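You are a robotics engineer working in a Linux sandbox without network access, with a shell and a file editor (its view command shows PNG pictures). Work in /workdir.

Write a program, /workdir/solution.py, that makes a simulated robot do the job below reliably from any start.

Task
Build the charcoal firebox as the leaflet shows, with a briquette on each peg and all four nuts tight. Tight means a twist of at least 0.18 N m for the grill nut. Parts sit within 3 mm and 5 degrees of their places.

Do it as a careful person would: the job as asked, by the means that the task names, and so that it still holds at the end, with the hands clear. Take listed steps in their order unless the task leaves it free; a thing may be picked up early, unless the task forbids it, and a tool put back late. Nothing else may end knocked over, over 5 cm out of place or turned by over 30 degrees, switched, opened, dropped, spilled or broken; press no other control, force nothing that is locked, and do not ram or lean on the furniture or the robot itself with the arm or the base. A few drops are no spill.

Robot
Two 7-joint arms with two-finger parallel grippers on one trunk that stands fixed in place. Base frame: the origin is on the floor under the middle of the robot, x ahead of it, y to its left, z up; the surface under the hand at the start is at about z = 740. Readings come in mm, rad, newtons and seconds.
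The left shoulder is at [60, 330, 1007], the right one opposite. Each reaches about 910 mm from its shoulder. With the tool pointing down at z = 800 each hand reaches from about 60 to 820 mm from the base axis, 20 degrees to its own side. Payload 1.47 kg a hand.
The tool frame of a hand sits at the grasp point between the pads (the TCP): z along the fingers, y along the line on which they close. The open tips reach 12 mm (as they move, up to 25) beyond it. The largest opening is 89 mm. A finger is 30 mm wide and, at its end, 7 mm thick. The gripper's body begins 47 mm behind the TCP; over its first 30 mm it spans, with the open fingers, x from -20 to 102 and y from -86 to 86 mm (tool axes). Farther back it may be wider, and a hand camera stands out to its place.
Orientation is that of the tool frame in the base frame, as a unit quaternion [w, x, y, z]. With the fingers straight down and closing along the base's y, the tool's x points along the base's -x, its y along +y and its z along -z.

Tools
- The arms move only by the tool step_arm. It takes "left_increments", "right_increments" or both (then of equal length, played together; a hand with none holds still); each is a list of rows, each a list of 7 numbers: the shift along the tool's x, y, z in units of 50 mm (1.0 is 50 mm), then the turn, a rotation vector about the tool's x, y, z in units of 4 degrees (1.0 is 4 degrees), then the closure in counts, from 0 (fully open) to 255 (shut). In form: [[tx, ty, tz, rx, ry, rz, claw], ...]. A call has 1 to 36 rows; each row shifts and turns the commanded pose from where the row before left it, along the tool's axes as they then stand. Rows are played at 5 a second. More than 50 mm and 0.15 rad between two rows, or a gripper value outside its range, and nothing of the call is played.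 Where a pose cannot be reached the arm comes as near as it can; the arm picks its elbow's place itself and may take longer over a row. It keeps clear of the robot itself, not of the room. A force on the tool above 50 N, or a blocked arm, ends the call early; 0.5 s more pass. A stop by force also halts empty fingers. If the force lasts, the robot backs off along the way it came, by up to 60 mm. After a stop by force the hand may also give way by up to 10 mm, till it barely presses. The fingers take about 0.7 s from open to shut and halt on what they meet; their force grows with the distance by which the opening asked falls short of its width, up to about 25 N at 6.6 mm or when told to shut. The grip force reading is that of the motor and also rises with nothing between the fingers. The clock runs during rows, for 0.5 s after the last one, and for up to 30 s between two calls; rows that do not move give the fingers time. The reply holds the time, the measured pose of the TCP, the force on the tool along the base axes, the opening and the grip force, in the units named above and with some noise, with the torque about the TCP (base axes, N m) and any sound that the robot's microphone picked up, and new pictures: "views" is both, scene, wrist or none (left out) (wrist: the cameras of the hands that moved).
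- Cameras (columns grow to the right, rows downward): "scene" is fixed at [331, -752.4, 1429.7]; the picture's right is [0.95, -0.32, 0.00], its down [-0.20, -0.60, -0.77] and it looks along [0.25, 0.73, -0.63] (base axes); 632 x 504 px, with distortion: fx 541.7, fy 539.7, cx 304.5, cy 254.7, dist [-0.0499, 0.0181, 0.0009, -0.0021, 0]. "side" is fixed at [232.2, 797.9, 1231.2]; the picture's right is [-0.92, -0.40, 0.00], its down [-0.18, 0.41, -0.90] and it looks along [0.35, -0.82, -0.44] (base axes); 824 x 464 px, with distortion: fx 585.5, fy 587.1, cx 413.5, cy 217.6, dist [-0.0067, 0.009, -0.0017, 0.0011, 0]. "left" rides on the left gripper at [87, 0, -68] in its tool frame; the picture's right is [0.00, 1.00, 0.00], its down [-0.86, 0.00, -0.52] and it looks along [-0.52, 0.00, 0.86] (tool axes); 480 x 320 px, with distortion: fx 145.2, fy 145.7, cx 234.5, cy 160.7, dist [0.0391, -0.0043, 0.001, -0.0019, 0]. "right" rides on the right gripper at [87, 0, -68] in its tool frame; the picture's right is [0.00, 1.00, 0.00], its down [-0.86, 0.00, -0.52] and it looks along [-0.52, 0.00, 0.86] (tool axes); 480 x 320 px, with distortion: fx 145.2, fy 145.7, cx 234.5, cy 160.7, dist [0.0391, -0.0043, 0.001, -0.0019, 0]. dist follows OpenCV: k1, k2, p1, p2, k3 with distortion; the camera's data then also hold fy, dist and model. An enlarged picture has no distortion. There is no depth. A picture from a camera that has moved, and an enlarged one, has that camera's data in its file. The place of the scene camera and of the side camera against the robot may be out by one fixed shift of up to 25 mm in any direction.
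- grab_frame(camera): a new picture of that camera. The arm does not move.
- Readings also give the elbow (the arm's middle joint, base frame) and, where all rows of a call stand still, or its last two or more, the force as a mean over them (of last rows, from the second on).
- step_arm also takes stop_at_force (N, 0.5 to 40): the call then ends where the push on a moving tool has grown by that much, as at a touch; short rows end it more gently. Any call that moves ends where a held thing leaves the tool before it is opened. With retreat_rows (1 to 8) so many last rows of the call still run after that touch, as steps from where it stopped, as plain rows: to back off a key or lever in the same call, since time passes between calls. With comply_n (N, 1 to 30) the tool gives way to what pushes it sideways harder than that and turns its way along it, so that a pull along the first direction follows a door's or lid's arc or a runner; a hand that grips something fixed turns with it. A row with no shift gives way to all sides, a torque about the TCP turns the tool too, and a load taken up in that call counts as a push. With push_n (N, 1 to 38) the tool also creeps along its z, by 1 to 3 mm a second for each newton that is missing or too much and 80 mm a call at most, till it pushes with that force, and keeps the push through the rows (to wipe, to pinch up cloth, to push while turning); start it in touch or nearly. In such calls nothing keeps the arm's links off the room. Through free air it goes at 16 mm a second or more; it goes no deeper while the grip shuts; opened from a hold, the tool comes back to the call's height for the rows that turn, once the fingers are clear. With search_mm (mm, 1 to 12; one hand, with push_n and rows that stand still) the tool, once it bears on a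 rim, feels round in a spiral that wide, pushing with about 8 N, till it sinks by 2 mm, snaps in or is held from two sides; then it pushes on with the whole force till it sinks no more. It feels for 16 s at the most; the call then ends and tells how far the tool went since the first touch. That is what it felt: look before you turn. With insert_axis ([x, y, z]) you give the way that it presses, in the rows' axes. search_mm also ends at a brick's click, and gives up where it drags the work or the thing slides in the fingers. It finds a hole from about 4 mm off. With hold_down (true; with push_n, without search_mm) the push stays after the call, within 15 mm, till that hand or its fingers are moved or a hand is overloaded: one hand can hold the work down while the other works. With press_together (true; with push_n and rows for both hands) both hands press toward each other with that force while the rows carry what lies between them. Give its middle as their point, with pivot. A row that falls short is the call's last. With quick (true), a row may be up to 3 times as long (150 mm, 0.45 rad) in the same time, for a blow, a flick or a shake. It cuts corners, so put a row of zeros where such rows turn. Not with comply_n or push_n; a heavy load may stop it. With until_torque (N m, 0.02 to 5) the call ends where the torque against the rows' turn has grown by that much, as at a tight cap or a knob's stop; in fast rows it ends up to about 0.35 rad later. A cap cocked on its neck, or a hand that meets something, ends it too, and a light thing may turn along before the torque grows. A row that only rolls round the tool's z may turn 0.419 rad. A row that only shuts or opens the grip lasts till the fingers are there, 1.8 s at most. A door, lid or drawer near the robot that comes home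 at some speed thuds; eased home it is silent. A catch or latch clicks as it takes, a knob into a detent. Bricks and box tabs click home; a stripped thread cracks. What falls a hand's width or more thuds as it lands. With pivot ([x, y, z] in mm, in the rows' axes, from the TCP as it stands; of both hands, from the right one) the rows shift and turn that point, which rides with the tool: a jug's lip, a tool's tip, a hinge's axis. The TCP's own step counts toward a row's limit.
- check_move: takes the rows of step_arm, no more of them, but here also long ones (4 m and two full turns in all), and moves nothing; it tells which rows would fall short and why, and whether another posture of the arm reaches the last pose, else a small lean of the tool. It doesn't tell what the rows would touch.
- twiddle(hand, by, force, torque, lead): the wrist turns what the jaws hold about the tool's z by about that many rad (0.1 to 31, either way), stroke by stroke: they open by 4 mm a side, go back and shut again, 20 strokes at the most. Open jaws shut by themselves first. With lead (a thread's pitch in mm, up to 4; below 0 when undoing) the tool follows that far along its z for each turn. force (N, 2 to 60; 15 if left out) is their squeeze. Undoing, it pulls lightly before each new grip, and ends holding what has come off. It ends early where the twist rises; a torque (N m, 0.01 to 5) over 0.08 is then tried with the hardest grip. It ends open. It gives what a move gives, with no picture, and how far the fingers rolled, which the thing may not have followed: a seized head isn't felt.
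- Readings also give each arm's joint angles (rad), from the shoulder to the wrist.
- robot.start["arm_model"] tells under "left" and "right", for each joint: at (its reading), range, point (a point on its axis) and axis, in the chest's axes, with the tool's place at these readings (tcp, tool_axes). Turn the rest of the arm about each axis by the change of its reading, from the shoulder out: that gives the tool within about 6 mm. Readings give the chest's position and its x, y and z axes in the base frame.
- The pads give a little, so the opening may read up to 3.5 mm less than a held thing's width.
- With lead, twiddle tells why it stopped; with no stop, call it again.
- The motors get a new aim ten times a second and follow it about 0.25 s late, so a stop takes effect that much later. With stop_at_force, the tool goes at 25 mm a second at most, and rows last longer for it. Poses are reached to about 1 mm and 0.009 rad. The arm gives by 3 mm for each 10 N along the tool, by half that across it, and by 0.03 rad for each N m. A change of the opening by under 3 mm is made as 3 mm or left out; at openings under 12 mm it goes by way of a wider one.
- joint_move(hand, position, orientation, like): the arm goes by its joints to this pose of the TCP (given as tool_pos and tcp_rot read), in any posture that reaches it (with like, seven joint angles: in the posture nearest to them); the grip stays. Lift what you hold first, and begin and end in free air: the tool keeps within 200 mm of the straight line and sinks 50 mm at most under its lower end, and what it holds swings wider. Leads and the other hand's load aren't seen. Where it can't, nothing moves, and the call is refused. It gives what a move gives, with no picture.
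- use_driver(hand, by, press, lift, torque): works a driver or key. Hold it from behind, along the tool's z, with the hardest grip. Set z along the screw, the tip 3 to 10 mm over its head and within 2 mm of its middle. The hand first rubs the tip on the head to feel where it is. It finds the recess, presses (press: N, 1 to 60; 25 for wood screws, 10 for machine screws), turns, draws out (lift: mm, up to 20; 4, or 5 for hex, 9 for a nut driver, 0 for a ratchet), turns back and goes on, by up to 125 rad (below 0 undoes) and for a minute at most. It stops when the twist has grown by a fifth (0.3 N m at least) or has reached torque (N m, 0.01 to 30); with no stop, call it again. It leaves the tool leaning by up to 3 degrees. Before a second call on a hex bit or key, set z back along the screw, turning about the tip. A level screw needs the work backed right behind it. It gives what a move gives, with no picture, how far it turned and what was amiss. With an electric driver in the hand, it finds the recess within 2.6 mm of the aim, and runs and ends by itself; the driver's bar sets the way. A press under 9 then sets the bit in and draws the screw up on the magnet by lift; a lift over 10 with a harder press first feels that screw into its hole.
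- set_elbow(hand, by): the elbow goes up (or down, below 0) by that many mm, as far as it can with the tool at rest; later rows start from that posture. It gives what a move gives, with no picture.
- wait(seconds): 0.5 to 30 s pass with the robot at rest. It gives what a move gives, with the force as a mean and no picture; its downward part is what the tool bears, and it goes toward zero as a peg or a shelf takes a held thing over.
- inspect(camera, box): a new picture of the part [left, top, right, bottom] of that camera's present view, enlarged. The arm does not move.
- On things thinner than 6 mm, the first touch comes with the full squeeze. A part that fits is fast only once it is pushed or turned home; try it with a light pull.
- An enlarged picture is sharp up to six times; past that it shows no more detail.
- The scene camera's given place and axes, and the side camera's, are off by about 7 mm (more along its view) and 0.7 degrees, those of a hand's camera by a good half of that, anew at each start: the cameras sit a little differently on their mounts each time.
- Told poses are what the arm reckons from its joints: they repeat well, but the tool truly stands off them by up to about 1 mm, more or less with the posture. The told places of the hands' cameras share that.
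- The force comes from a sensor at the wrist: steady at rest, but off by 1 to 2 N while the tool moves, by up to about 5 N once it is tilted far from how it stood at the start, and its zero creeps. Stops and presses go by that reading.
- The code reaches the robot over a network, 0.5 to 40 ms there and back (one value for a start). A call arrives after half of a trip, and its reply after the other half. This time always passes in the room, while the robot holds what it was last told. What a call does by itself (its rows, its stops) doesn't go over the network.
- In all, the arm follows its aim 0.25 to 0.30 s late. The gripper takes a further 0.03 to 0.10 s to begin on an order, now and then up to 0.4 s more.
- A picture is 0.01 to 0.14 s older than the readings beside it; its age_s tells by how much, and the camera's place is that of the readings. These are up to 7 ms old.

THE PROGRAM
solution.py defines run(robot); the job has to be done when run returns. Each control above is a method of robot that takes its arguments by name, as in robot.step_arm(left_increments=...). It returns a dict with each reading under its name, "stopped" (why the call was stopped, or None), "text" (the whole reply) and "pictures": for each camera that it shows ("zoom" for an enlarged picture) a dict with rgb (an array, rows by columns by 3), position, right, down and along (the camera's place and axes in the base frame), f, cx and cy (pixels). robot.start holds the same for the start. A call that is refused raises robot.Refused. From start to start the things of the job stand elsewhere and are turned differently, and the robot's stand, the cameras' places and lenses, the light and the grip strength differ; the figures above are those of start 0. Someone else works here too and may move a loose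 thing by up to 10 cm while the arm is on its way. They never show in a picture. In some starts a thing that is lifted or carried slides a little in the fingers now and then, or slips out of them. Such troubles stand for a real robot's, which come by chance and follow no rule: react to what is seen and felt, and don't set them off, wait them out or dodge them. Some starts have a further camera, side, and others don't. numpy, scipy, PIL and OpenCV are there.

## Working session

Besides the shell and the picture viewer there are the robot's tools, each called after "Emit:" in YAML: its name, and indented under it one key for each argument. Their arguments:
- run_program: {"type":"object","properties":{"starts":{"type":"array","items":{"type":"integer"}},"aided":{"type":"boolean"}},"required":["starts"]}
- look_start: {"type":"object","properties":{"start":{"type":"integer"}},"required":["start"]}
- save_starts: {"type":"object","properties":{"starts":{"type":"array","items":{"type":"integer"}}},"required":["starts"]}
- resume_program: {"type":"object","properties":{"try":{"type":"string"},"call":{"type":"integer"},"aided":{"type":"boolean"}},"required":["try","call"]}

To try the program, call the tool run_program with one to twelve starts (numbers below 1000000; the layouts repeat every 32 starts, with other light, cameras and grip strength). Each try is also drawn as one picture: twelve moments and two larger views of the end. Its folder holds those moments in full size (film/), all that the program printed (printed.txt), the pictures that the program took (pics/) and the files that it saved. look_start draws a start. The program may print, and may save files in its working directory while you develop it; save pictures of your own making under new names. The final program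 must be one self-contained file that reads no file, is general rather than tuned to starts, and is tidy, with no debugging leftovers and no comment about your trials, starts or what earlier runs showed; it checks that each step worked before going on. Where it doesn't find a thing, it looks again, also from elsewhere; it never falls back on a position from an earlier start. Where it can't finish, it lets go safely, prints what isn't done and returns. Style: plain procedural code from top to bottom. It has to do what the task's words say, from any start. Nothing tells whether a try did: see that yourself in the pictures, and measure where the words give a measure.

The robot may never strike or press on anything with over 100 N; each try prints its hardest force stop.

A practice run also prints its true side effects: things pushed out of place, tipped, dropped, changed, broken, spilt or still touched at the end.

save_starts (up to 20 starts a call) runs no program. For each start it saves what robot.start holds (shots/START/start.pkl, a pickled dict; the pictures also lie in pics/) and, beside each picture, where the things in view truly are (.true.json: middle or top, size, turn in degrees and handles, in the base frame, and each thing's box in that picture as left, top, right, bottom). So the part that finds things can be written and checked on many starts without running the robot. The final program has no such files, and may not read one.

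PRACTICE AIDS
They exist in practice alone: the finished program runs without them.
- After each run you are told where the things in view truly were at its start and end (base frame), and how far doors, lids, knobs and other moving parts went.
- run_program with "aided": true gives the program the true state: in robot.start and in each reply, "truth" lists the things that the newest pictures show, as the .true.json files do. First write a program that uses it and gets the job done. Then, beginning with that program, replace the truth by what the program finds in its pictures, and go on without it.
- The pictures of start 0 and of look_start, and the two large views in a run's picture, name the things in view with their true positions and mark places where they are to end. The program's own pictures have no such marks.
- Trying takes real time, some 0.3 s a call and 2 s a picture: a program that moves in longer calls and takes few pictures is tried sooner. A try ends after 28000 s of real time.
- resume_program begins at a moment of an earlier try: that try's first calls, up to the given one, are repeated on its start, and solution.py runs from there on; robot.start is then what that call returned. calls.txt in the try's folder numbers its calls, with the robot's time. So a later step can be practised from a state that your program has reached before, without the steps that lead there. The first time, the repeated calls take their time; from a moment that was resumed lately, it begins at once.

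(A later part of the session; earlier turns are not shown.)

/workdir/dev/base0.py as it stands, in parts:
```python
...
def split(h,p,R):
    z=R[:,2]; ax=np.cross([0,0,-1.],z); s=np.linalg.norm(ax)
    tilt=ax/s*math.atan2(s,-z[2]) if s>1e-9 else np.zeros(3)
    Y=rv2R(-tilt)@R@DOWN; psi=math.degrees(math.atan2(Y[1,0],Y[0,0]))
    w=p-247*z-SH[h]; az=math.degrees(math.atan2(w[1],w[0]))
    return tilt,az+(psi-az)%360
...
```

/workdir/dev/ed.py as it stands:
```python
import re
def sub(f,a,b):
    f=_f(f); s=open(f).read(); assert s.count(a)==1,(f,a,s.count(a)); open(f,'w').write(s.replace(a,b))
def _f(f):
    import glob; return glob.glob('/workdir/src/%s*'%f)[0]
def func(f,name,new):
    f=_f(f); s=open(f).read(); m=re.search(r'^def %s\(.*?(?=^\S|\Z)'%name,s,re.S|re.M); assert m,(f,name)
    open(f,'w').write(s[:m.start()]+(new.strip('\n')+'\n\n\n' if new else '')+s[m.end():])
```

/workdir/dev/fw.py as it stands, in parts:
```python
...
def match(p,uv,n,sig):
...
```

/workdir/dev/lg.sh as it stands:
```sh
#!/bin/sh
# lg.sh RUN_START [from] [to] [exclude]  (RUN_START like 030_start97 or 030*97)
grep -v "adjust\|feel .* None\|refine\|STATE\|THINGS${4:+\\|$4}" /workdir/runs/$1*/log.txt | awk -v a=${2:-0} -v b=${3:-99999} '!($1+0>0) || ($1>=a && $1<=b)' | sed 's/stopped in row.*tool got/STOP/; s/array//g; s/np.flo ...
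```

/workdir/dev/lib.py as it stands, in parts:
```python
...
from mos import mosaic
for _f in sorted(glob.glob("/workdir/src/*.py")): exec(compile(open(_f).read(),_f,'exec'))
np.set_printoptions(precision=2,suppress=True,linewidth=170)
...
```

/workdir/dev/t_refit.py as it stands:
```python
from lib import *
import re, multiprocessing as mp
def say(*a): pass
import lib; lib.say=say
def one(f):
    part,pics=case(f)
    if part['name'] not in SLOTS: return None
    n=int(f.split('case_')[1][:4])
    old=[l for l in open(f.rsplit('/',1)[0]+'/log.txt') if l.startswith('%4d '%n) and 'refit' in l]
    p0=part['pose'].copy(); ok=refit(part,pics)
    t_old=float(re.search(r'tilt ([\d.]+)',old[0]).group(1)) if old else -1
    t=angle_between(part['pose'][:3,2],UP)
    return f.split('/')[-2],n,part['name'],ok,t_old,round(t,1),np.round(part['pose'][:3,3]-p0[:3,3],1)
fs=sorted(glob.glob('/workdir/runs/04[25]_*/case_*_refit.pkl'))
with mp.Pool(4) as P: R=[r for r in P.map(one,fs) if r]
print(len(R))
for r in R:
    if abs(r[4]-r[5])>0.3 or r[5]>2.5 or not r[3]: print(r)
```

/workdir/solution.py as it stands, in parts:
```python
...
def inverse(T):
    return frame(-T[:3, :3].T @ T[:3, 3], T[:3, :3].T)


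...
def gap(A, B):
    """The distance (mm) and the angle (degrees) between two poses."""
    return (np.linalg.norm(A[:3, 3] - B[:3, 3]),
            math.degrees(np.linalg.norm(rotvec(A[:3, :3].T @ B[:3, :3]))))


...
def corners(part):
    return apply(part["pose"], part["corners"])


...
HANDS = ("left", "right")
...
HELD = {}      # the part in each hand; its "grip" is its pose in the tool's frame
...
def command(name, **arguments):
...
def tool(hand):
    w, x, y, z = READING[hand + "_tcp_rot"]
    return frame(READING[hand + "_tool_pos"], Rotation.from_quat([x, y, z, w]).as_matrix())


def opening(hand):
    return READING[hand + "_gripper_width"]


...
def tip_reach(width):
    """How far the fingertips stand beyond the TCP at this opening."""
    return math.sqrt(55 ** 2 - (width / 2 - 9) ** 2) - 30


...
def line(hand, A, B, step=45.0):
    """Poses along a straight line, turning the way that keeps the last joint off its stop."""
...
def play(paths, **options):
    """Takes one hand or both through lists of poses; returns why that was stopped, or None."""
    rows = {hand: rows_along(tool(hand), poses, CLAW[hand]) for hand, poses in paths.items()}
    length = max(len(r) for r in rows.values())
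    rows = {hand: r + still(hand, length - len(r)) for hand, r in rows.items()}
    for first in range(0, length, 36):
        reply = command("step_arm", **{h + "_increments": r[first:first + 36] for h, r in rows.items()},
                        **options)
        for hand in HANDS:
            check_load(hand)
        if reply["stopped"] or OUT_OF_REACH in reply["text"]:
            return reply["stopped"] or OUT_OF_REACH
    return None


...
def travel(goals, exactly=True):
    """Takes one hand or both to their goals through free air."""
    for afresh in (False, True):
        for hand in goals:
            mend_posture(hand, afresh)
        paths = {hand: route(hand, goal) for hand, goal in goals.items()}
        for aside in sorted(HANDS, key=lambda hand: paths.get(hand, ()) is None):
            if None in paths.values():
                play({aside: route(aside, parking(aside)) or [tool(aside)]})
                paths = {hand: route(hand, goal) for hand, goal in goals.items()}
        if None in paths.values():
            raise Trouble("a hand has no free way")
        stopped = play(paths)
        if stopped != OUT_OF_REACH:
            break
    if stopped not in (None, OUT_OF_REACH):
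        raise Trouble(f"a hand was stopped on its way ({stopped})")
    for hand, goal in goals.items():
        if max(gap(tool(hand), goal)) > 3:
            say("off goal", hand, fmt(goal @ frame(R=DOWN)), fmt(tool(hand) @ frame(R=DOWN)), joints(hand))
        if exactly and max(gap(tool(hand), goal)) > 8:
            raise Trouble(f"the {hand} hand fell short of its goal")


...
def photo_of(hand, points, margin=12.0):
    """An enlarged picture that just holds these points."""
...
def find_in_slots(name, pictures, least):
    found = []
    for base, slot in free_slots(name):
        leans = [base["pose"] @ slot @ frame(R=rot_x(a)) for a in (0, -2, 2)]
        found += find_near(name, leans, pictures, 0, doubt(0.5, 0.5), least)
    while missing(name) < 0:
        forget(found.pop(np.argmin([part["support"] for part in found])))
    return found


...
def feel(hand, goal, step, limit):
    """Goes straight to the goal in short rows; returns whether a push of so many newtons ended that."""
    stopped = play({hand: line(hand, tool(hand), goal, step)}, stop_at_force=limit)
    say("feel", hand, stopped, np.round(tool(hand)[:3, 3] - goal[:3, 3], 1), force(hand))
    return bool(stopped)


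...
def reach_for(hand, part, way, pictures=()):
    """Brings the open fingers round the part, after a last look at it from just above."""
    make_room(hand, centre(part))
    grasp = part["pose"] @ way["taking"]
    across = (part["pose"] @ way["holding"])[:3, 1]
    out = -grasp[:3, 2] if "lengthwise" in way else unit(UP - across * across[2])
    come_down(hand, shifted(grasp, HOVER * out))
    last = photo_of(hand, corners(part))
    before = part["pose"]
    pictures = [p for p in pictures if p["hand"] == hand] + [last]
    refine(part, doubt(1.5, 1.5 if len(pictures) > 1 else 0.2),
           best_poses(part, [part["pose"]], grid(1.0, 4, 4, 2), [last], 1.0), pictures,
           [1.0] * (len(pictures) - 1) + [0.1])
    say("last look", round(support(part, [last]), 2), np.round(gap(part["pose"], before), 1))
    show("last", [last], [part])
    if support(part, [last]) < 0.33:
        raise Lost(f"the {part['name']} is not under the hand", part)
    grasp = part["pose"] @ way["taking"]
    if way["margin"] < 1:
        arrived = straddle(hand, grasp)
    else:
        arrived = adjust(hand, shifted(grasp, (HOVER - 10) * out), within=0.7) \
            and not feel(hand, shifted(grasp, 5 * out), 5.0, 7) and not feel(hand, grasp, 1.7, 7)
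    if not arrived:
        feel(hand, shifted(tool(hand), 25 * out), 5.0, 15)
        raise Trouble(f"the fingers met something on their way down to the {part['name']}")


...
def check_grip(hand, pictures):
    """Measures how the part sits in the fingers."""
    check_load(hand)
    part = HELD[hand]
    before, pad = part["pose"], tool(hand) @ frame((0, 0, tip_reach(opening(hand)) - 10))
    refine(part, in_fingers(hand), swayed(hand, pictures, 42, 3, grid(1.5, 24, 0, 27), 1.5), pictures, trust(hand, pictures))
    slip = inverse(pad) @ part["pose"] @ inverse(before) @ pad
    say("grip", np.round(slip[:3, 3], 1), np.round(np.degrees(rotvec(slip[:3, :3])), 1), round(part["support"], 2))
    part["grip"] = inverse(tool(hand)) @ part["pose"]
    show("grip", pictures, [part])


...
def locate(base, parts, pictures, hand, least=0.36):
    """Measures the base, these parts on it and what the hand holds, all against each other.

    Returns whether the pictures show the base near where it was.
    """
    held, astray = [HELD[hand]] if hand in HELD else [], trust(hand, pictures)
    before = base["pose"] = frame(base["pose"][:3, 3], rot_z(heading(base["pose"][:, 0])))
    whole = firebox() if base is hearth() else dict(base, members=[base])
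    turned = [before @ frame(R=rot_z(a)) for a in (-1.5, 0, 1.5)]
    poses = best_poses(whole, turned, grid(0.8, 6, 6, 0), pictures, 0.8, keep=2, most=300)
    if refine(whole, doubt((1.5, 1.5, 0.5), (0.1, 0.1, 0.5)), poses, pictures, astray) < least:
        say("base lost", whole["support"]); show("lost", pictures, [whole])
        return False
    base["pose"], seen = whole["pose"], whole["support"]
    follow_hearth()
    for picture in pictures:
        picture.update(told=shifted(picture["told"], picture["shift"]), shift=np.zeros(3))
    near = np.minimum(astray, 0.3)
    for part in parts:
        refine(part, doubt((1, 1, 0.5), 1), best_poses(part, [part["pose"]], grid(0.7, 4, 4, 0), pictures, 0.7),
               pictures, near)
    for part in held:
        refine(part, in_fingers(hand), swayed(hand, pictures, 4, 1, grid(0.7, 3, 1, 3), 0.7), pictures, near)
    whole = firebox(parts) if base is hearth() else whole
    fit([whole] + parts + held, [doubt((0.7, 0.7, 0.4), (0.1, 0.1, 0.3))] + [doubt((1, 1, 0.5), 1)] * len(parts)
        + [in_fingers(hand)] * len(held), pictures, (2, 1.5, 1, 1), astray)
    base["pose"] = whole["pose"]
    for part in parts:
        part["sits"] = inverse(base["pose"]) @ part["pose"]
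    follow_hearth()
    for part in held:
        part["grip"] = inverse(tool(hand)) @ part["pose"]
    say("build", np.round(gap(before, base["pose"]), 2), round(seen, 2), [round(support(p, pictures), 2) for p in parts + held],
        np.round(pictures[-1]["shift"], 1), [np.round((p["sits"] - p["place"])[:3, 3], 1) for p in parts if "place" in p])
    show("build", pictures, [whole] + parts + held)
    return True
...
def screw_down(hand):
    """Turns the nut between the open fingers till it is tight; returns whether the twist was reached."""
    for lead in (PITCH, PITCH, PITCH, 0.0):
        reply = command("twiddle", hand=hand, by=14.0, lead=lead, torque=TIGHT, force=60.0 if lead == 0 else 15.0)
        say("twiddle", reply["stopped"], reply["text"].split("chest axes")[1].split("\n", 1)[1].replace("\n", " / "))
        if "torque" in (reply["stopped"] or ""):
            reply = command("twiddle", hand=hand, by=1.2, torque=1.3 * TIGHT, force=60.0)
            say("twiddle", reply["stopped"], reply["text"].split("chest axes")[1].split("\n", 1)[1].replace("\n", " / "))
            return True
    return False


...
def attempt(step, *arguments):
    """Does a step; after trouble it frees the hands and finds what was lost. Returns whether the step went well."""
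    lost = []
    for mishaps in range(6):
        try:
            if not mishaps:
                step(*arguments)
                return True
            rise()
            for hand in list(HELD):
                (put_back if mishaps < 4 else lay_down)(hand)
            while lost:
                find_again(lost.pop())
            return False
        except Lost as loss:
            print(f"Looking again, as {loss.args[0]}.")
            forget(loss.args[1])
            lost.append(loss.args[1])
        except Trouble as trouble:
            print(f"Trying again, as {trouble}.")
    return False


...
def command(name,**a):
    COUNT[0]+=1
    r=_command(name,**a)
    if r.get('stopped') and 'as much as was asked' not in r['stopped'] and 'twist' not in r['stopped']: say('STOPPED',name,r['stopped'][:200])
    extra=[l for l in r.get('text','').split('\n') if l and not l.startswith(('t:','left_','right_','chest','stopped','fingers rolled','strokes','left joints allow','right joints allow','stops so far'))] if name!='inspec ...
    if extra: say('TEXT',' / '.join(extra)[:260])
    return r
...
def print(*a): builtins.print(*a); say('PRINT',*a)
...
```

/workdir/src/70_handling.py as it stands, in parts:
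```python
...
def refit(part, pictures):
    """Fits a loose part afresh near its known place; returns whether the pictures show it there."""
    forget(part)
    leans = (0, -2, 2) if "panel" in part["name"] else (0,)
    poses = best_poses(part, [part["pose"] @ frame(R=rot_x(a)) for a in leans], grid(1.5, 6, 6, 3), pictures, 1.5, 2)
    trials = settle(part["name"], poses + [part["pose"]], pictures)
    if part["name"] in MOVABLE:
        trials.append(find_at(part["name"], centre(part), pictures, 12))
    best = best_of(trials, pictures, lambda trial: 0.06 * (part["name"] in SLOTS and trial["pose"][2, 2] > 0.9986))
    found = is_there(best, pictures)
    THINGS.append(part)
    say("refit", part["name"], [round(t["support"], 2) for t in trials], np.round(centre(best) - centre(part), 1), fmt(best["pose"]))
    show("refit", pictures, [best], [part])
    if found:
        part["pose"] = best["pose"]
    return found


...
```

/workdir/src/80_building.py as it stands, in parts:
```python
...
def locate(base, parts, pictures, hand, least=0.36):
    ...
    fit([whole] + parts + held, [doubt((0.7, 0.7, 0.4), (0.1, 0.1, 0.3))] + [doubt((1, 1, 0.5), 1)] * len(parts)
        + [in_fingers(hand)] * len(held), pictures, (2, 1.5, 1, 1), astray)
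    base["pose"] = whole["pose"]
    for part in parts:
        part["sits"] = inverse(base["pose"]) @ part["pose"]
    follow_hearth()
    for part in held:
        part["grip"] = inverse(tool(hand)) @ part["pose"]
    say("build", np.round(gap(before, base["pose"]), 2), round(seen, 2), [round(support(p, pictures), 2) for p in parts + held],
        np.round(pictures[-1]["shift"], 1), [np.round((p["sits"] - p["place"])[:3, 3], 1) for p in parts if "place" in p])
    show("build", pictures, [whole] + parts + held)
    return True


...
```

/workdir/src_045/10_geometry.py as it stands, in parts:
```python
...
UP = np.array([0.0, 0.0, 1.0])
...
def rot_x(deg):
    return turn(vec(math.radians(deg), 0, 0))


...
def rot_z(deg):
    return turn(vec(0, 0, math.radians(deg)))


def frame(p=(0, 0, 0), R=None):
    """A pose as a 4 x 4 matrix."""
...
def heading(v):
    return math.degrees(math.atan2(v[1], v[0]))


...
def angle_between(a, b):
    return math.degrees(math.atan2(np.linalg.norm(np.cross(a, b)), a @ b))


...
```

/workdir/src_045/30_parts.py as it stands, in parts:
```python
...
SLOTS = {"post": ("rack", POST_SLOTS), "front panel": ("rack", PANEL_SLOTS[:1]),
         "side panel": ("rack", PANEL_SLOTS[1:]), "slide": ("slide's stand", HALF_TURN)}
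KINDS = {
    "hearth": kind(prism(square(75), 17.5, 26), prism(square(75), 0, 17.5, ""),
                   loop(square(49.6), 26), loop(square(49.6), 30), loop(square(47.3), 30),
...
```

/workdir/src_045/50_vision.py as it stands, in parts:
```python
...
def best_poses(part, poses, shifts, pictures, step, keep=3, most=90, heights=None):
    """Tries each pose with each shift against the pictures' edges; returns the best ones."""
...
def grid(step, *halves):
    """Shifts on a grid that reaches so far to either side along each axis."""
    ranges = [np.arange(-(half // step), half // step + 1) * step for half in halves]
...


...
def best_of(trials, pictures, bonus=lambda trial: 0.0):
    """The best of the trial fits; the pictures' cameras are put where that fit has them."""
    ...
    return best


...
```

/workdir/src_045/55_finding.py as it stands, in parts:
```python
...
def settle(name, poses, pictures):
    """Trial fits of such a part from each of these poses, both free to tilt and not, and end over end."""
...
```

```bash
cd /workdir && W=170 N=16 dev/lg.sh 045_start139 458 490; echo; W=170 N=16 dev/lg.sh 045_start140 540 566; python -c "
import cv2,numpy as np
a=[cv2.imread('runs/'+f) for f in ('045_start139/v0464_refit.jpg','045_start140/v0546_refit.jpg','045_start139/v0477_refit.jpg')]
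cv2.imwrite('pics/a.png',np.vstack(a))
"
```

```text
 458 699.1 build [0.89 0.19] 0.53 [0.57] [-0.1 -0.1 -0.1] []
 458 699.1 there side panel 0.57 0.27
 458 699.1 seat side panel 0.57 1.2 0.5
 458 699.1 STEP 13 front panel
 459 701.9 TEXT left hand out of reach, approached as far as the arm can: row 1
 459 701.9 elbow left [-0.506, 0.271, 0.731, 1.958, -0.225, 1.0, 0.319]
 462 706.5 TEXT left hand out of reach, approached as far as the arm can: row 1
 462 706.5 elbow left [-0.688, 0.326, 0.602, 1.74, -0.374, 1.086, -1.539]
 464 708.9 there front panel 0.41 0.42
 464 708.9 refit front panel [0.38, 0.36, 0.4, 0.35, 0.41, 0.35] [ 0.6 2.4 -2.8] [628.2 454.5 745.1] tilt 4.8 yaw -89.9
 464 708.9 PRINT Looking again, as the front panel is not where it was.
 469 715.1 TEXT left hand out of reach, approached as far as the arm can: row 1
 469 715.1 elbow left [-1.016, -0.159, 0.817, 2.203, 0.243, 0.792, -0.337]
 471 716.7 look around front panel [622.6 454.72 791.65]
 471 716.7 board rack 0.67 [2.4 0.2]
 471 716.7 near front panel 0.46 [628.2 455.5 747.5] tilt 2.0 yaw -89.8

 542 775.7 build [0.46 0.13] 0.6 [0.75] [ 0. 0.1 -0. ] []
 542 775.7 there side panel 0.75 0.38
 542 775.7 seat side panel 0.75 1.9 1.2
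 542 775.7 STEP 13 front panel
 546 783.3 there front panel 0.39 0.42
 546 783.3 refit front panel [0.39, 0.37, 0.39, 0.32, 0.38, 0.34] [ 5.3 -0.2 1.1] [646.6 344.4 748.6] tilt 0.5 yaw -89.7
 546 783.3 PRINT Looking again, as the front panel is not where it was.
 552 790.1 look around front panel [638.47 344.62 791.56]
 552 790.1 board rack 0.65 [0.5 0.1]
 552 790.1 near front panel 0.58 [641.7 345.1 747.8] tilt 3.1 yaw -89.7
 556 797.2 there front panel 0.57 0.42
 556 797.2 refit front panel [0.57, 0.56, 0.57, 0.47, 0.57, 0.56] [-0.4 -0.4 0.2] [641.2 344.5 748. ] tilt 3.1 yaw -89.7
 556 797.2 plan front panel left 5.4 18 [645.5 344.7 826.3] tilt 3.1 yaw 90.3 hearth [474.9 76. 844.9] tilt 0.1 yaw 80.4
 558 800.8 TEXT left hand out of reach, approached as far as the arm can: row 1
 558 800.8 elbow left [-0.768, 0.578, 0.374, 1.576, 0.51, 1.239, -2.278]
 561 804.1 last look 0.63 [0.3 0.1]
```

View /workdir/pics/a.png

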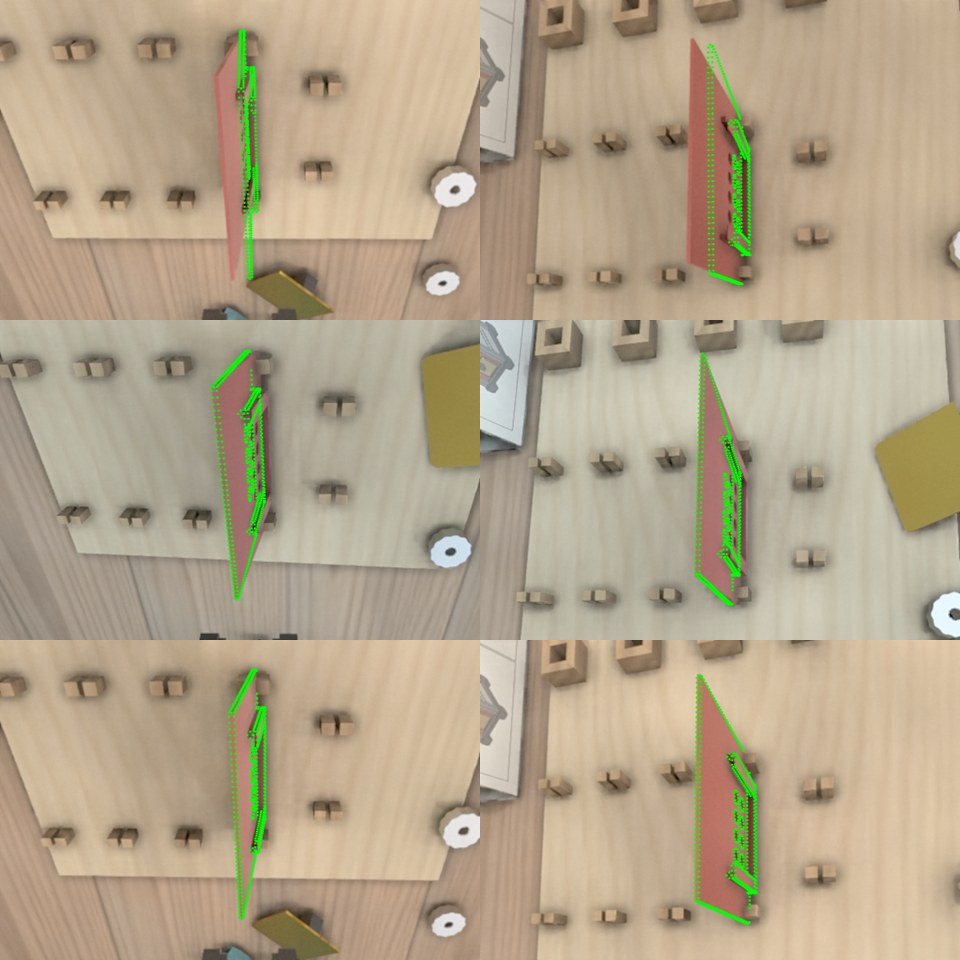

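```bash
cd /workdir && python - <<'E'
import sys; sys.path.insert(0,'dev')
from ed import *
sub('70','''    leans = (0, -2, 2) if "panel" in part["name"] else (0,)
    poses = best_poses(part, [part["pose"] @ frame(R=rot_x(a)) for a in leans], grid(1.5, 6, 6, 3), pictures, 1.5, 2)
    trials = settle(part["name"], poses + [part["pose"]], pictures)
''','''    in_slot, poses = "panel" in part["name"] and part["pose"][2, 2] > 0.99, [part["pose"]]
    if in_slot:
        upright = frame(part["pose"][:3, 3], rot_z(heading(part["pose"][:, 0])))
        poses = [upright @ frame(R=rot_x(share * SLOT_PLAY[part["name"]])) for share in (0, -0.5, 0.5, -1, 1)]
    poses = best_poses(part, poses, grid(1.5, 6, 6, 3), pictures, 1.5, 3)
    trials = settle(part["name"], poses + [part["pose"]], pictures)
''')
sub('70','''lambda trial: 0.06 * (part["name"] in SLOTS and trial["pose"][2, 2] > 0.9986))''',
'''
                   lambda trial: 0.06 * (in_slot and angle_between(trial["pose"][:3, 2], UP) < SLOT_PLAY[part["name"]] + 1))''')
sub('70','best = best_of(trials, pictures, \n','best = best_of(trials, pictures,\n')
sub('30','''KINDS = {
    "hearth"''','''SLOT_PLAY = {"side panel": 2.0, "front panel": 3.2}   # how far a panel may lean in its slot
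KINDS = {
    "hearth"''')
E
cd dev && sed -i "s/if part\['name'\] not in SLOTS: return None/if 'panel' not in part['name']: return None/; s/or r\[5\]>2.5 or not/or r[5]>3.5 or not/; s/Pool(4)/Pool(2)/" t_refit.py && time python t_refit.py 2>&1 | tail -40; grep -h "refit .* panel" ../runs/04[25]_*/log.txt | sed 's/.*refit \(.*\) panel.*tilt \([0-9.]*\).*/\1 \2/' | sort | uniq -c | tr '\n' ';'
```

```text
117
('042_start122', 473, 'side panel', np.True_, 90.0, 90.0, array([-0.4,  0.1,  0.2]))
('042_start122', 477, 'side panel', np.True_, 89.9, 89.9, array([-0.1, -0.2, -0. ]))
('042_start122', 481, 'side panel', np.True_, 89.8, 89.8, array([-0.1,  0.3, -0. ]))
('042_start122', 485, 'side panel', np.True_, 89.9, 89.8, array([-0. , -0.2,  0. ]))
('042_start122', 501, 'side panel', np.True_, 89.9, 89.9, array([ 0.1, -0.9,  0.4]))
('042_start122', 506, 'side panel', np.True_, 89.9, 89.9, array([-0.1,  0.6, -0.3]))
('042_start122', 511, 'side panel', np.True_, 89.9, 89.9, array([-0.2, -0.1, -0.1]))
('042_start122', 515, 'side panel', np.True_, 89.9, 89.9, array([-0.1, -0.1, -0. ]))
('042_start122', 519, 'side panel', np.True_, 89.9, 89.9, array([ 0.3, -0.1,  0.3]))
('042_start122', 536, 'side panel', np.True_, 89.9, 89.9, array([-0.5, -0.2,  0.1]))
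('042_start122', 541, 'side panel', np.True_, 89.9, 89.9, array([ 0.2,  0.1, -1. ]))
('042_start124', 537, 'front panel', np.True_, 0.4, 3.4, array([-6.8, -0.7,  0.9]))
('042_start126', 452, 'front panel', np.True_, 0.5, 3.3, array([-0.4, -0.4,  1.3]))
('042_start130', 450, 'side panel', np.True_, 1.8, 1.1, array([-1.3, -0.2, -2.9]))
('042_start130', 475, 'side panel', np.True_, 90.0, 90.0, array([-0.3, -0.2,  0.7]))
('045_start135', 450, 'side panel', np.True_, 4.9, 1.0, array([-2.1, -0.5, -3. ]))
('045_start135', 499, 'side panel', np.True_, 5.6, 1.8, array([-0.7, -0.7,  0.8]))
('045_start135', 513, 'side panel', np.True_, 5.6, 1.7, array([-0.6, -0. , -0.5]))
('045_start135', 527, 'side panel', np.True_, 5.5, 1.1, array([-1.6,  0.5, -3.1]))
('045_start135', 541, 'side panel', np.True_, 5.6, 1.8, array([-0.7, -0.5,  0.7]))
('045_start135', 555, 'side panel', np.True_, 5.6, 1.7, array([-0.9,  0.3, -0.4]))
('045_start136', 459, 'front panel', np.True_, 2.4, 3.4, array([-2.7, -0.8,  0.7]))
('045_start139', 400, 'side panel', np.True_, 4.1, 1.9, array([-1. ,  0.6,  0. ]))
('045_start139', 464, 'front panel', np.True_, 4.8, 3.5, array([0.8, 0.4, 0.3]))
('045_start140', 546, 'front panel', np.True_, 0.5, 3.1, array([-1.1, -0.1,  0.7]))
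      2 front 0.1;      1 front 0.2;      1 front 0.3;      1 front 0.4;      2 front 0.5;      2 front 1.9;      5 front 2.0;      6 front 2.1;      1 front 2.2;      1 front 2.3;      1 front 2.4;      1 front 3.1;      1 front 3.4;      1 front 4.8;      3 side 0.2;      1 side 0.4;      1 side 1.6;     17 side 1.7;     25 side 1.8;     16 side 1.9;      6 side 2.0;      2 side 2.1;      1 side 2.5;      1 side 4.1;      1 side 4.9;      1 side 5.5;      4 side 5.6;      1 side 89.8;      9 side 89.9;      2 side 90.0;
real	0m35.385s
user	1m3.568s
sys	0m0.990s
```

```bash
cd /workdir && grep -n "SLOT_PLAY" src/*.py | cut -c1-170; W=210 N=70 dev/lg.sh 045_start140 578 690 "there\|build\|peck\|room\|grip \|board\|near " | cut -c1-210
```

```text
src/30_parts.py:49:SLOT_PLAY = {"side panel": 2.0, "front panel": 3.2}   # how far a panel may lean in its slot
src/70_handling.py:94:        poses = [upright @ frame(R=rot_x(share * SLOT_PLAY[part["name"]])) for share in (0, -0.5, 0.5, -1, 1)]
src/70_handling.py:100:                   lambda trial: 0.06 * (in_slot and angle_between(trial["pose"][:3, 2], UP) < SLOT_PLAY[part["name"]] + 1))
 581 839.2 seat front panel 0.65 0.1 0.2
 581 839.2 STEP 14 slide
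 585 855.0 refit slide [0.7, 0.7, 0.7, 0.7, 0.7] [-0.4 -0.4 0.2] [542. 324.3 748.8] tilt 64.7 yaw -73.3
 585 855.0 plan slide left 33.7 78.0 [503.4 312.7 775.4] tilt 29.7 yaw -163.3 slide's stand [600.9 344.7 795.6] tilt 35.0 yaw -179.6
 589 865.3 last look 0.67 [0.6 0. ]
 593 871.1 shut 64.0 64
 598 878.4 reposture left [-1.922, 0.82, 1.981, 2.063, 2.409, -1.503, -2.866]
 599 878.4 reposture left [-1.922, 0.82, 1.981, 2.063, 2.409, -1.503, -2.866]
 600 878.4 reposture left [-1.922, 0.82, 1.981, 2.063, 2.409, -1.503, -2.866]
 601 880.6 TEXT left hand out of reach, approached as far as the arm can: row 7 (row 7: joint 6, 7 at its end (1 is at the shoulder); short by 41.0 mm and 0.07 rad)
 603 882.5 reposture left [-2.039, 0.611, 1.925, 2.032, 2.564, -1.384, -3.063]
 604 882.5 reposture left [-2.039, 0.611, 1.925, 2.032, 2.564, -1.384, -3.063]
 605 882.5 reposture left [-2.039, 0.611, 1.925, 2.032, 2.564, -1.384, -3.063]
 606 884.6 TEXT left hand out of reach, approached as far as the arm can: row 7 (row 7: joint 6, 7 at its end (1 is at the shoulder); short by 41.0 mm and 0.07 rad)
 606 884.6 off goal left [593.6 344.4 853.6] tilt 36.1 yaw -179.6 [497.8 398.5 904.4] tilt 23.5 yaw -179.5 [-0.326, 0.935, 0.449, 1.037, 2.801, -1.653, -3.058]
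 606 884.6 PRINT Trying again, as the left hand fell short of its goal.
 609 887.0 reposture left [-2.032, 0.611, 1.923, 2.032, 2.557, -1.388, -3.058]
 610 887.0 reposture left [-2.032, 0.611, 1.923, 2.032, 2.557, -1.388, -3.058]
 611 887.0 reposture left [-2.032, 0.611, 1.923, 2.032, 2.557, -1.388, -3.058]
 612 888.9 TEXT left hand out of reach, approached as far as the arm can: row 6 (row 6: joint 6, 7 at its end (1 is at the shoulder); short by 5.0 mm and 0.017 rad)
 614 890.9 reposture left [-2.037, 0.616, 1.927, 2.033, 2.559, -1.386, -3.063]
 615 890.9 reposture left [-2.037, 0.616, 1.927, 2.033, 2.559, -1.386, -3.063]
 616 890.9 reposture left [-2.037, 0.616, 1.927, 2.033, 2.559, -1.386, -3.063]
 617 892.8 TEXT left hand out of reach, approached as far as the arm can: row 6 (row 6: joint 6, 7 at its end (1 is at the shoulder); short by 5.0 mm and 0.017 rad)
 617 892.8 off goal left [593.8 344.6 853.9] tilt 36.5 yaw -179.6 [495.2 401.8 907.4] tilt 23.5 yaw -179.8 [-0.344, 0.923, 0.464, 1.056, 2.793, -1.651, -3.061]
 617 892.8 PRINT Trying again, as the left hand fell short of its goal.
 620 895.1 reposture left [-2.037, 0.611, 1.925, 2.032, 2.559, -1.386, -3.06]
 621 895.1 reposture left [-2.037, 0.611, 1.925, 2.032, 2.559, -1.386, -3.06]
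 622 895.1 reposture left [-2.037, 0.611, 1.925, 2.032, 2.559, -1.386, -3.06]
 623 897.1 TEXT left hand out of reach, approached as far as the arm can: row 6 (row 6: joint 6, 7 at its end (1 is at the shoulder); short by 3.0 mm and 0.017 rad)
 625 899.1 reposture left [-2.044, 0.613, 1.93, 2.037, 2.559, -1.381, -3.058]
 626 899.1 reposture left [-2.044, 0.613, 1.93, 2.037, 2.559, -1.381, -3.058]
 627 899.1 reposture left [-2.044, 0.613, 1.93, 2.037, 2.559, -1.381, -3.058]
 628 901.3 TEXT left hand out of reach, approached as far as the arm can: row 7 (row 7: joint 6, 7 at its end (1 is at the shoulder); short by 41.0 mm and 0.07 rad)
 628 901.3 off goal left [593.8 344.4 854. ] tilt 36.2 yaw -179.7 [497. 398.7 904.1] tilt 23.8 yaw -179.8 [-0.326, 0.937, 0.45, 1.038, 2.798, -1.655, -3.061]
 628 901.3 PRINT Trying again, as the left hand fell short of its goal.
 631 904.3 reposture left [-2.032, 0.607, 1.923, 2.032, 2.559, -1.384, -3.06]
 632 904.3 reposture left [-2.032, 0.607, 1.923, 2.032, 2.559, -1.384, -3.06]
 633 904.3 reposture left [-2.032, 0.607, 1.923, 2.032, 2.559, -1.384, -3.06]
 634 907.3 TEXT left hand out of reach, approached as far as the arm can: row 7 (row 7: joint 6, 7 at its end (1 is at the shoulder); short by 39.0 mm and 0.07 rad)
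 636 910.0 reposture left [-2.026, 0.607, 1.92, 2.025, 2.562, -1.389, -3.06]
 637 910.0 reposture left [-2.026, 0.607, 1.92, 2.025, 2.562, -1.389, -3.06]
 638 910.0 reposture left [-2.026, 0.607, 1.92, 2.025, 2.562, -1.389, -3.06]
 639 912.1 TEXT left hand out of reach, approached as far as the arm can: row 7 (row 7: joint 6, 7 at its end (1 is at the shoulder); short by 40.0 mm and 0.07 rad)
 639 912.1 off goal left [593.1 344.1 853.8] tilt 35.2 yaw -179.6 [499.1 397.9 904.8] tilt 23.4 yaw -179.9 [-0.318, 0.935, 0.44, 1.03, 2.803, -1.653, -3.067]
 639 912.1 PRINT Trying again, as the left hand fell short of its goal.
 645 930.3 reposture left [-0.127, -0.646, -0.394, 2.443, -0.239, 1.311, -0.386]
 647 933.4 TEXT right hand out of reach, approached as far as the arm can: row 1
 647 933.4 elbow right [1.018, -0.496, 0.113, 2.491, -0.737, 0.75, 2.859]
 651 940.8 refit slide [0.2, 0.12, 0.17, 0.13, 0.74] [ 7.2 -1.4 -20.1] [408.5 272. 741.2] tilt 64.8 yaw -82.9
 651 940.8 plan slide left 45.2 78.0 [367.2 266.9 769.9] tilt 29.8 yaw -172.9 slide's stand [602.3 344.7 797.7] tilt 35.0 yaw -179.6
 656 955.1 last look 0.65 [0.1 0. ]
 661 961.7 shut 64.0 64
 667 971.2 TEXT right hand out of reach, approached as far as the arm can: row 1
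 667 971.2 elbow right [-0.536, -0.586, -0.07, 2.445, -0.042, 1.285, -0.581]
 676 984.5 short -0.0
 680 986.6 seat slide 0.5 0.6 1.2
 681 991.0 off goal right [ 310. -510. 1010.] tilt 0.0 yaw 180.0 [ 308.3 -509.9 1007.2] tilt 0.5 yaw 179.5 [-0.581, -0.586, -0.04, 2.452, -0.017, 1.281, -0.604]
 684 994.5 TEXT left hand out of reach, approached as far as the arm can: row 1
 684 994.5 elbow left [0.223, 0.468, -0.311, 1.566, 0.12, 1.375, -0.112]
 686 999.8 refit slide [0.74, 0.61, 0.59, 0.49, 0.29] [-0.8 -0. -0.6] [594.6 344.3 748. ] tilt 3.6 yaw -89.7
 686 999.8 plan slide left 8.0 24 [569.5 344.3 810. ] tilt 8.6 yaw -179.7 hearth [451.1 79.2 835.8] tilt 4.9 yaw 170.6
 689 1010.6 reposture left [-0.122, -0.641, -0.394, 2.436, -0.237, 1.316, -0.386]
 690 1013.7 off goal left [569.5 344.3 875. ] tilt 8.6 yaw -179.7 [569.4 347.3 875.5] tilt 8.9 yaw -179.5 [0.141, 0.154, -0.18, 2.185, 0.051, 0.651, -0.063]
```

```bash
cd /workdir && grep -c "fell short" runs/04[25]_*/log.txt | tr '\n' ' ' | sed 's/runs\///g; s/\/log.txt//g'; echo; grep -h "PRINT" runs/04[25]_*/log.txt | sed 's/^ *[0-9]* *[0-9.]* PRINT //' | cut -c1-90 | sort | uniq -c | sort -rn
```

```text
042_start120:0 042_start121:0 042_start122:0 042_start123:0 042_start124:0 042_start125:0 042_start126:0 042_start127:0 042_start128:0 042_start129:0 042_start130:0 042_start131:4 045_start132:0 045_start133:0 045_start134:0 045_start135:0 045_start136:0 045_start137:0 045_start138:0 045_start139:0 045_start140:8 045_start141:0 045_start142:0 045_start143:0 
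     24 The firebox is built and its four nuts are tight.
     10 Trying again, as no hand gets at the side panel.
      8 Trying again, as the left hand fell short of its goal.
      7 Looking again, as the side panel is not under the hand.
      4 Trying again, as the right hand fell short of its goal.
      2 Looking again, as the slide slipped out of the fingers.
      2 Looking again, as the side panel slipped out of the fingers.
      2 Looking again, as the grate slipped out of the fingers.
      2 Looking again, as the front panel is not where it was.
      2 Looking again, as the briquette slipped out of the fingers.
      2 Looking again, as the briquette is not under the hand.
      1 Trying again, as a nut is not tight yet.
      1 Looking again, as the nut slipped out of the fingers.
      1 Looking again, as the nut is not under the hand.
```

```bash
cd /workdir && python - <<'E'
import sys; sys.path.insert(0,'dev')
from ed import *
sub('55','''        leans = [base["pose"] @ slot @ frame(R=rot_x(a)) for a in (0, -2, 2)]
''','''        leans = [base["pose"] @ slot @ frame(R=rot_x(share * SLOT_PLAY.get(name, 2.0))) for share in (0, -0.6, 0.6, -1, 1)]
''')
sub('85','''    for hand in HANDS:
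        attempt(park, hand)
''','''    for hand in list(HELD):
        attempt(lay_down, hand)
    for hand in HANDS:
        attempt(park, hand)
''')
E
cat > dev/strip.py <<'E'
"""src (with its log lines) -> clean solution.py"""
import glob, re, ast, sys
s = ''.join(open(f).read() for f in sorted(glob.glob('/workdir/src/*.py')))
def sub(a, b):
    global s
    assert s.count(a) == 1, (s.count(a), a)
    s = s.replace(a, b)
sub('''        if max(gap(tool(hand), goal)) > 3:
''', '')
s = ''.join(l for l in s.splitlines(True) if not re.match(r'\s*(say|show|keep)\(', l))
sub('''    stopped = play({hand: line(hand, tool(hand), goal, step)}, stop_at_force=limit)
    return bool(stopped)
''', '''    return bool(play({hand: line(hand, tool(hand), goal, step)}, stop_at_force=limit))
''')
sub('''    last = photo_of(hand, corners(part))
    before = part["pose"]
''', '''    last = photo_of(hand, corners(part))
''')
sub('''    before, pad = part["pose"], tool(hand) @ frame((0, 0, tip_reach(opening(hand)) - 10))
''', '')
sub('''    slip = inverse(pad) @ part["pose"] @ inverse(before) @ pad
''', '')
sub('''    before = base["pose"] = frame(''', '''    base["pose"] = frame(''')
sub('''    turned = [before @ frame(R=rot_z(a)) for a in (-1.5, 0, 1.5)]''', '''    turned = [base["pose"] @ frame(R=rot_z(a)) for a in (-1.5, 0, 1.5)]''')
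sub('''    base["pose"], seen = whole["pose"], whole["support"]
''', '''    base["pose"] = whole["pose"]
''')
sub('''            reply = command("twiddle", hand=hand, by=1.2''', '''            command("twiddle", hand=hand, by=1.2''')
s = re.sub(r'\n{4,}', '\n\n\n', s).rstrip('\n') + '\n'
open(sys.argv[1] if len(sys.argv) > 1 else '/workdir/solution.py', 'w').write(s)

tree = ast.parse(s)
import builtins
top = set()
for n in tree.body:
    if isinstance(n, (ast.FunctionDef, ast.ClassDef)): top.add(n.name)
    elif isinstance(n, (ast.Import, ast.ImportFrom)): top |= {a.asname or a.name for a in n.names}
    elif isinstance(n, ast.Assign): top |= {x.id for t in n.targets for x in ast.walk(t) if isinstance(x, ast.Name)}
loads = [x.id for x in ast.walk(tree) if isinstance(x, ast.Name) and isinstance(x.ctx, ast.Load)]
print('unused top-level:', sorted(top - set(loads) - {'run'}))
for f in [n for n in tree.body if isinstance(n, ast.FunctionDef)]:
    st = {x.id for x in ast.walk(f) if isinstance(x, ast.Name) and isinstance(x.ctx, ast.Store)}
    ar = {x.arg for x in ast.walk(f) if isinstance(x, ast.arg)} | {x.name for x in ast.walk(f) if isinstance(x, (ast.FunctionDef, ast.ExceptHandler)) and x is not f}
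    ld = {x.id for x in ast.walk(f) if isinstance(x, ast.Name) and isinstance(x.ctx, ast.Load)}
    if (st | ar) - ld - {'_', None}: print(f.name, 'unused', (st | ar) - ld - {'_', None})
    if ld - st - ar - top - set(dir(builtins)): print(f.name, 'UNDEFINED', ld - st - ar - top - set(dir(builtins)))
    if (st | ar) & top: print(f.name, 'shadows', (st | ar) & top)
print(s.count('\n'), 'lines; over 120:', [(i + 1, len(l)) for i, l in enumerate(s.split('\n')) if len(l) > 120])
E
python dev/strip.py /workdir/pics/clean.py
```

```text
Traceback (most recent call last):
  File "/workdir/dev/strip.py", line 32, in <module>
    tree = ast.parse(s)
SyntaxError: unmatched ')'
```

```bash
cd /workdir && python - <<'E'
import sys; sys.path.insert(0,'dev')
from ed import *
sub('80','''for p in parts + held],
        np.round(pictures[-1]''','''for p in parts + held], np.round(pictures[-1]''')
E
python dev/strip.py /workdir/pics/clean.py && awk 'length>120 {print FILENAME": "NR": "$0}' pics/clean.py | cut -c14-
```

```text
unused top-level: ['force']
turn shadows {'rotvec'}
loop shadows {'outline'}
prism shadows {'outline'}
placed_solids shadows {'corners'}
plate shadows {'outline'}
corners_of shadows {'corners'}
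cloud_of shadows {'corners'}
kind shadows {'corners'}
screen shadows {'corners'}
clearance shadows {'corners'}
hand_as_thing shadows {'corners'}
strain shadows {'rise'}
options_at shadows {'rise'}
adjust shadows {'attempt'}
watch shadows {'rise'}
line_up shadows {'rise'}
put_in shadows {'attempt'}
free_pull shadows {'outline'}
2294 lines; over 120: [(283, 121), (572, 122), (666, 121), (1095, 126), (1098, 121), (1106, 121), (1212, 126), (1227, 123), (1621, 124), (1716, 125), (1947, 126), (2030, 121), (2201, 125)]
: 283:     "side panel": kind(SHEET, vents(3.0, 8, range(-36, 37, 12), (24, 36)), colour="light", alike=HALF_TURN, spacing=2.5),
: 572:             least = min(least, distances(corners, solids).min(), distances(apply(back, cloud), moving).min(initial=AMPLE))
: 666:     blockers = solids_of([p for p in without(THINGS, *seen_through) if np.linalg.norm(centre(p) - target) > p["radius"]])
: 1095:     trials = [fitted(thing(name, pose), pose, weight, pictures, (4, 3, 2, 1.5, 1, 1)) for pose in poses for weight in weights]
: 1098:     return trials + [fitted(thing(name, pose), pose, weights[0], pictures, (3, 2, 1.5, 1, 1)) for pose in reversed_poses]
: 1106:         best += best_poses(thing(name, poses[0]), poses, grid(3.0, span, span, 0), pictures[:2], 3.0, 2, heights=heights)
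: 1212:     if views and refine(whole, ON_LEVEL, best_poses(whole, turned, grid(3.0, 45, 45, 0), views, 3.0, most=150), views) > 0.48:
: 1227:         leans = [base["pose"] @ slot @ frame(R=rot_x(share * SLOT_PLAY.get(name, 2.0))) for share in (0, -0.6, 0.6, -1, 1)]
: 1621:                    lambda trial: 0.06 * (in_slot and angle_between(trial["pose"][:3, 2], UP) < SLOT_PLAY[part["name"]] + 1))
: 1716:     refine(part, in_fingers(hand), swayed(hand, pictures, 42, 3, grid(1.5, 24, 0, 27), 1.5), pictures, trust(hand, pictures))
: 1947:             check_seat(hand, part, goal["base"], goal["place"], [photo_of(h, corners(part), 30) for h in (hand, OTHER[hand])])
: 2030:     refine(nut, doubt(1.0, 0.2), best_poses(nut, [hearth()["pose"] @ home], grid(0.8, 3, 3, 8), pictures, 0.8), pictures)
: 2201:         cost = strain(hand, T, HOVER + 20) + strain(hand, shifted(T, shift), HOVER) + abs(aside) / 4 + 2 * max(0.0, 7 - room)
```

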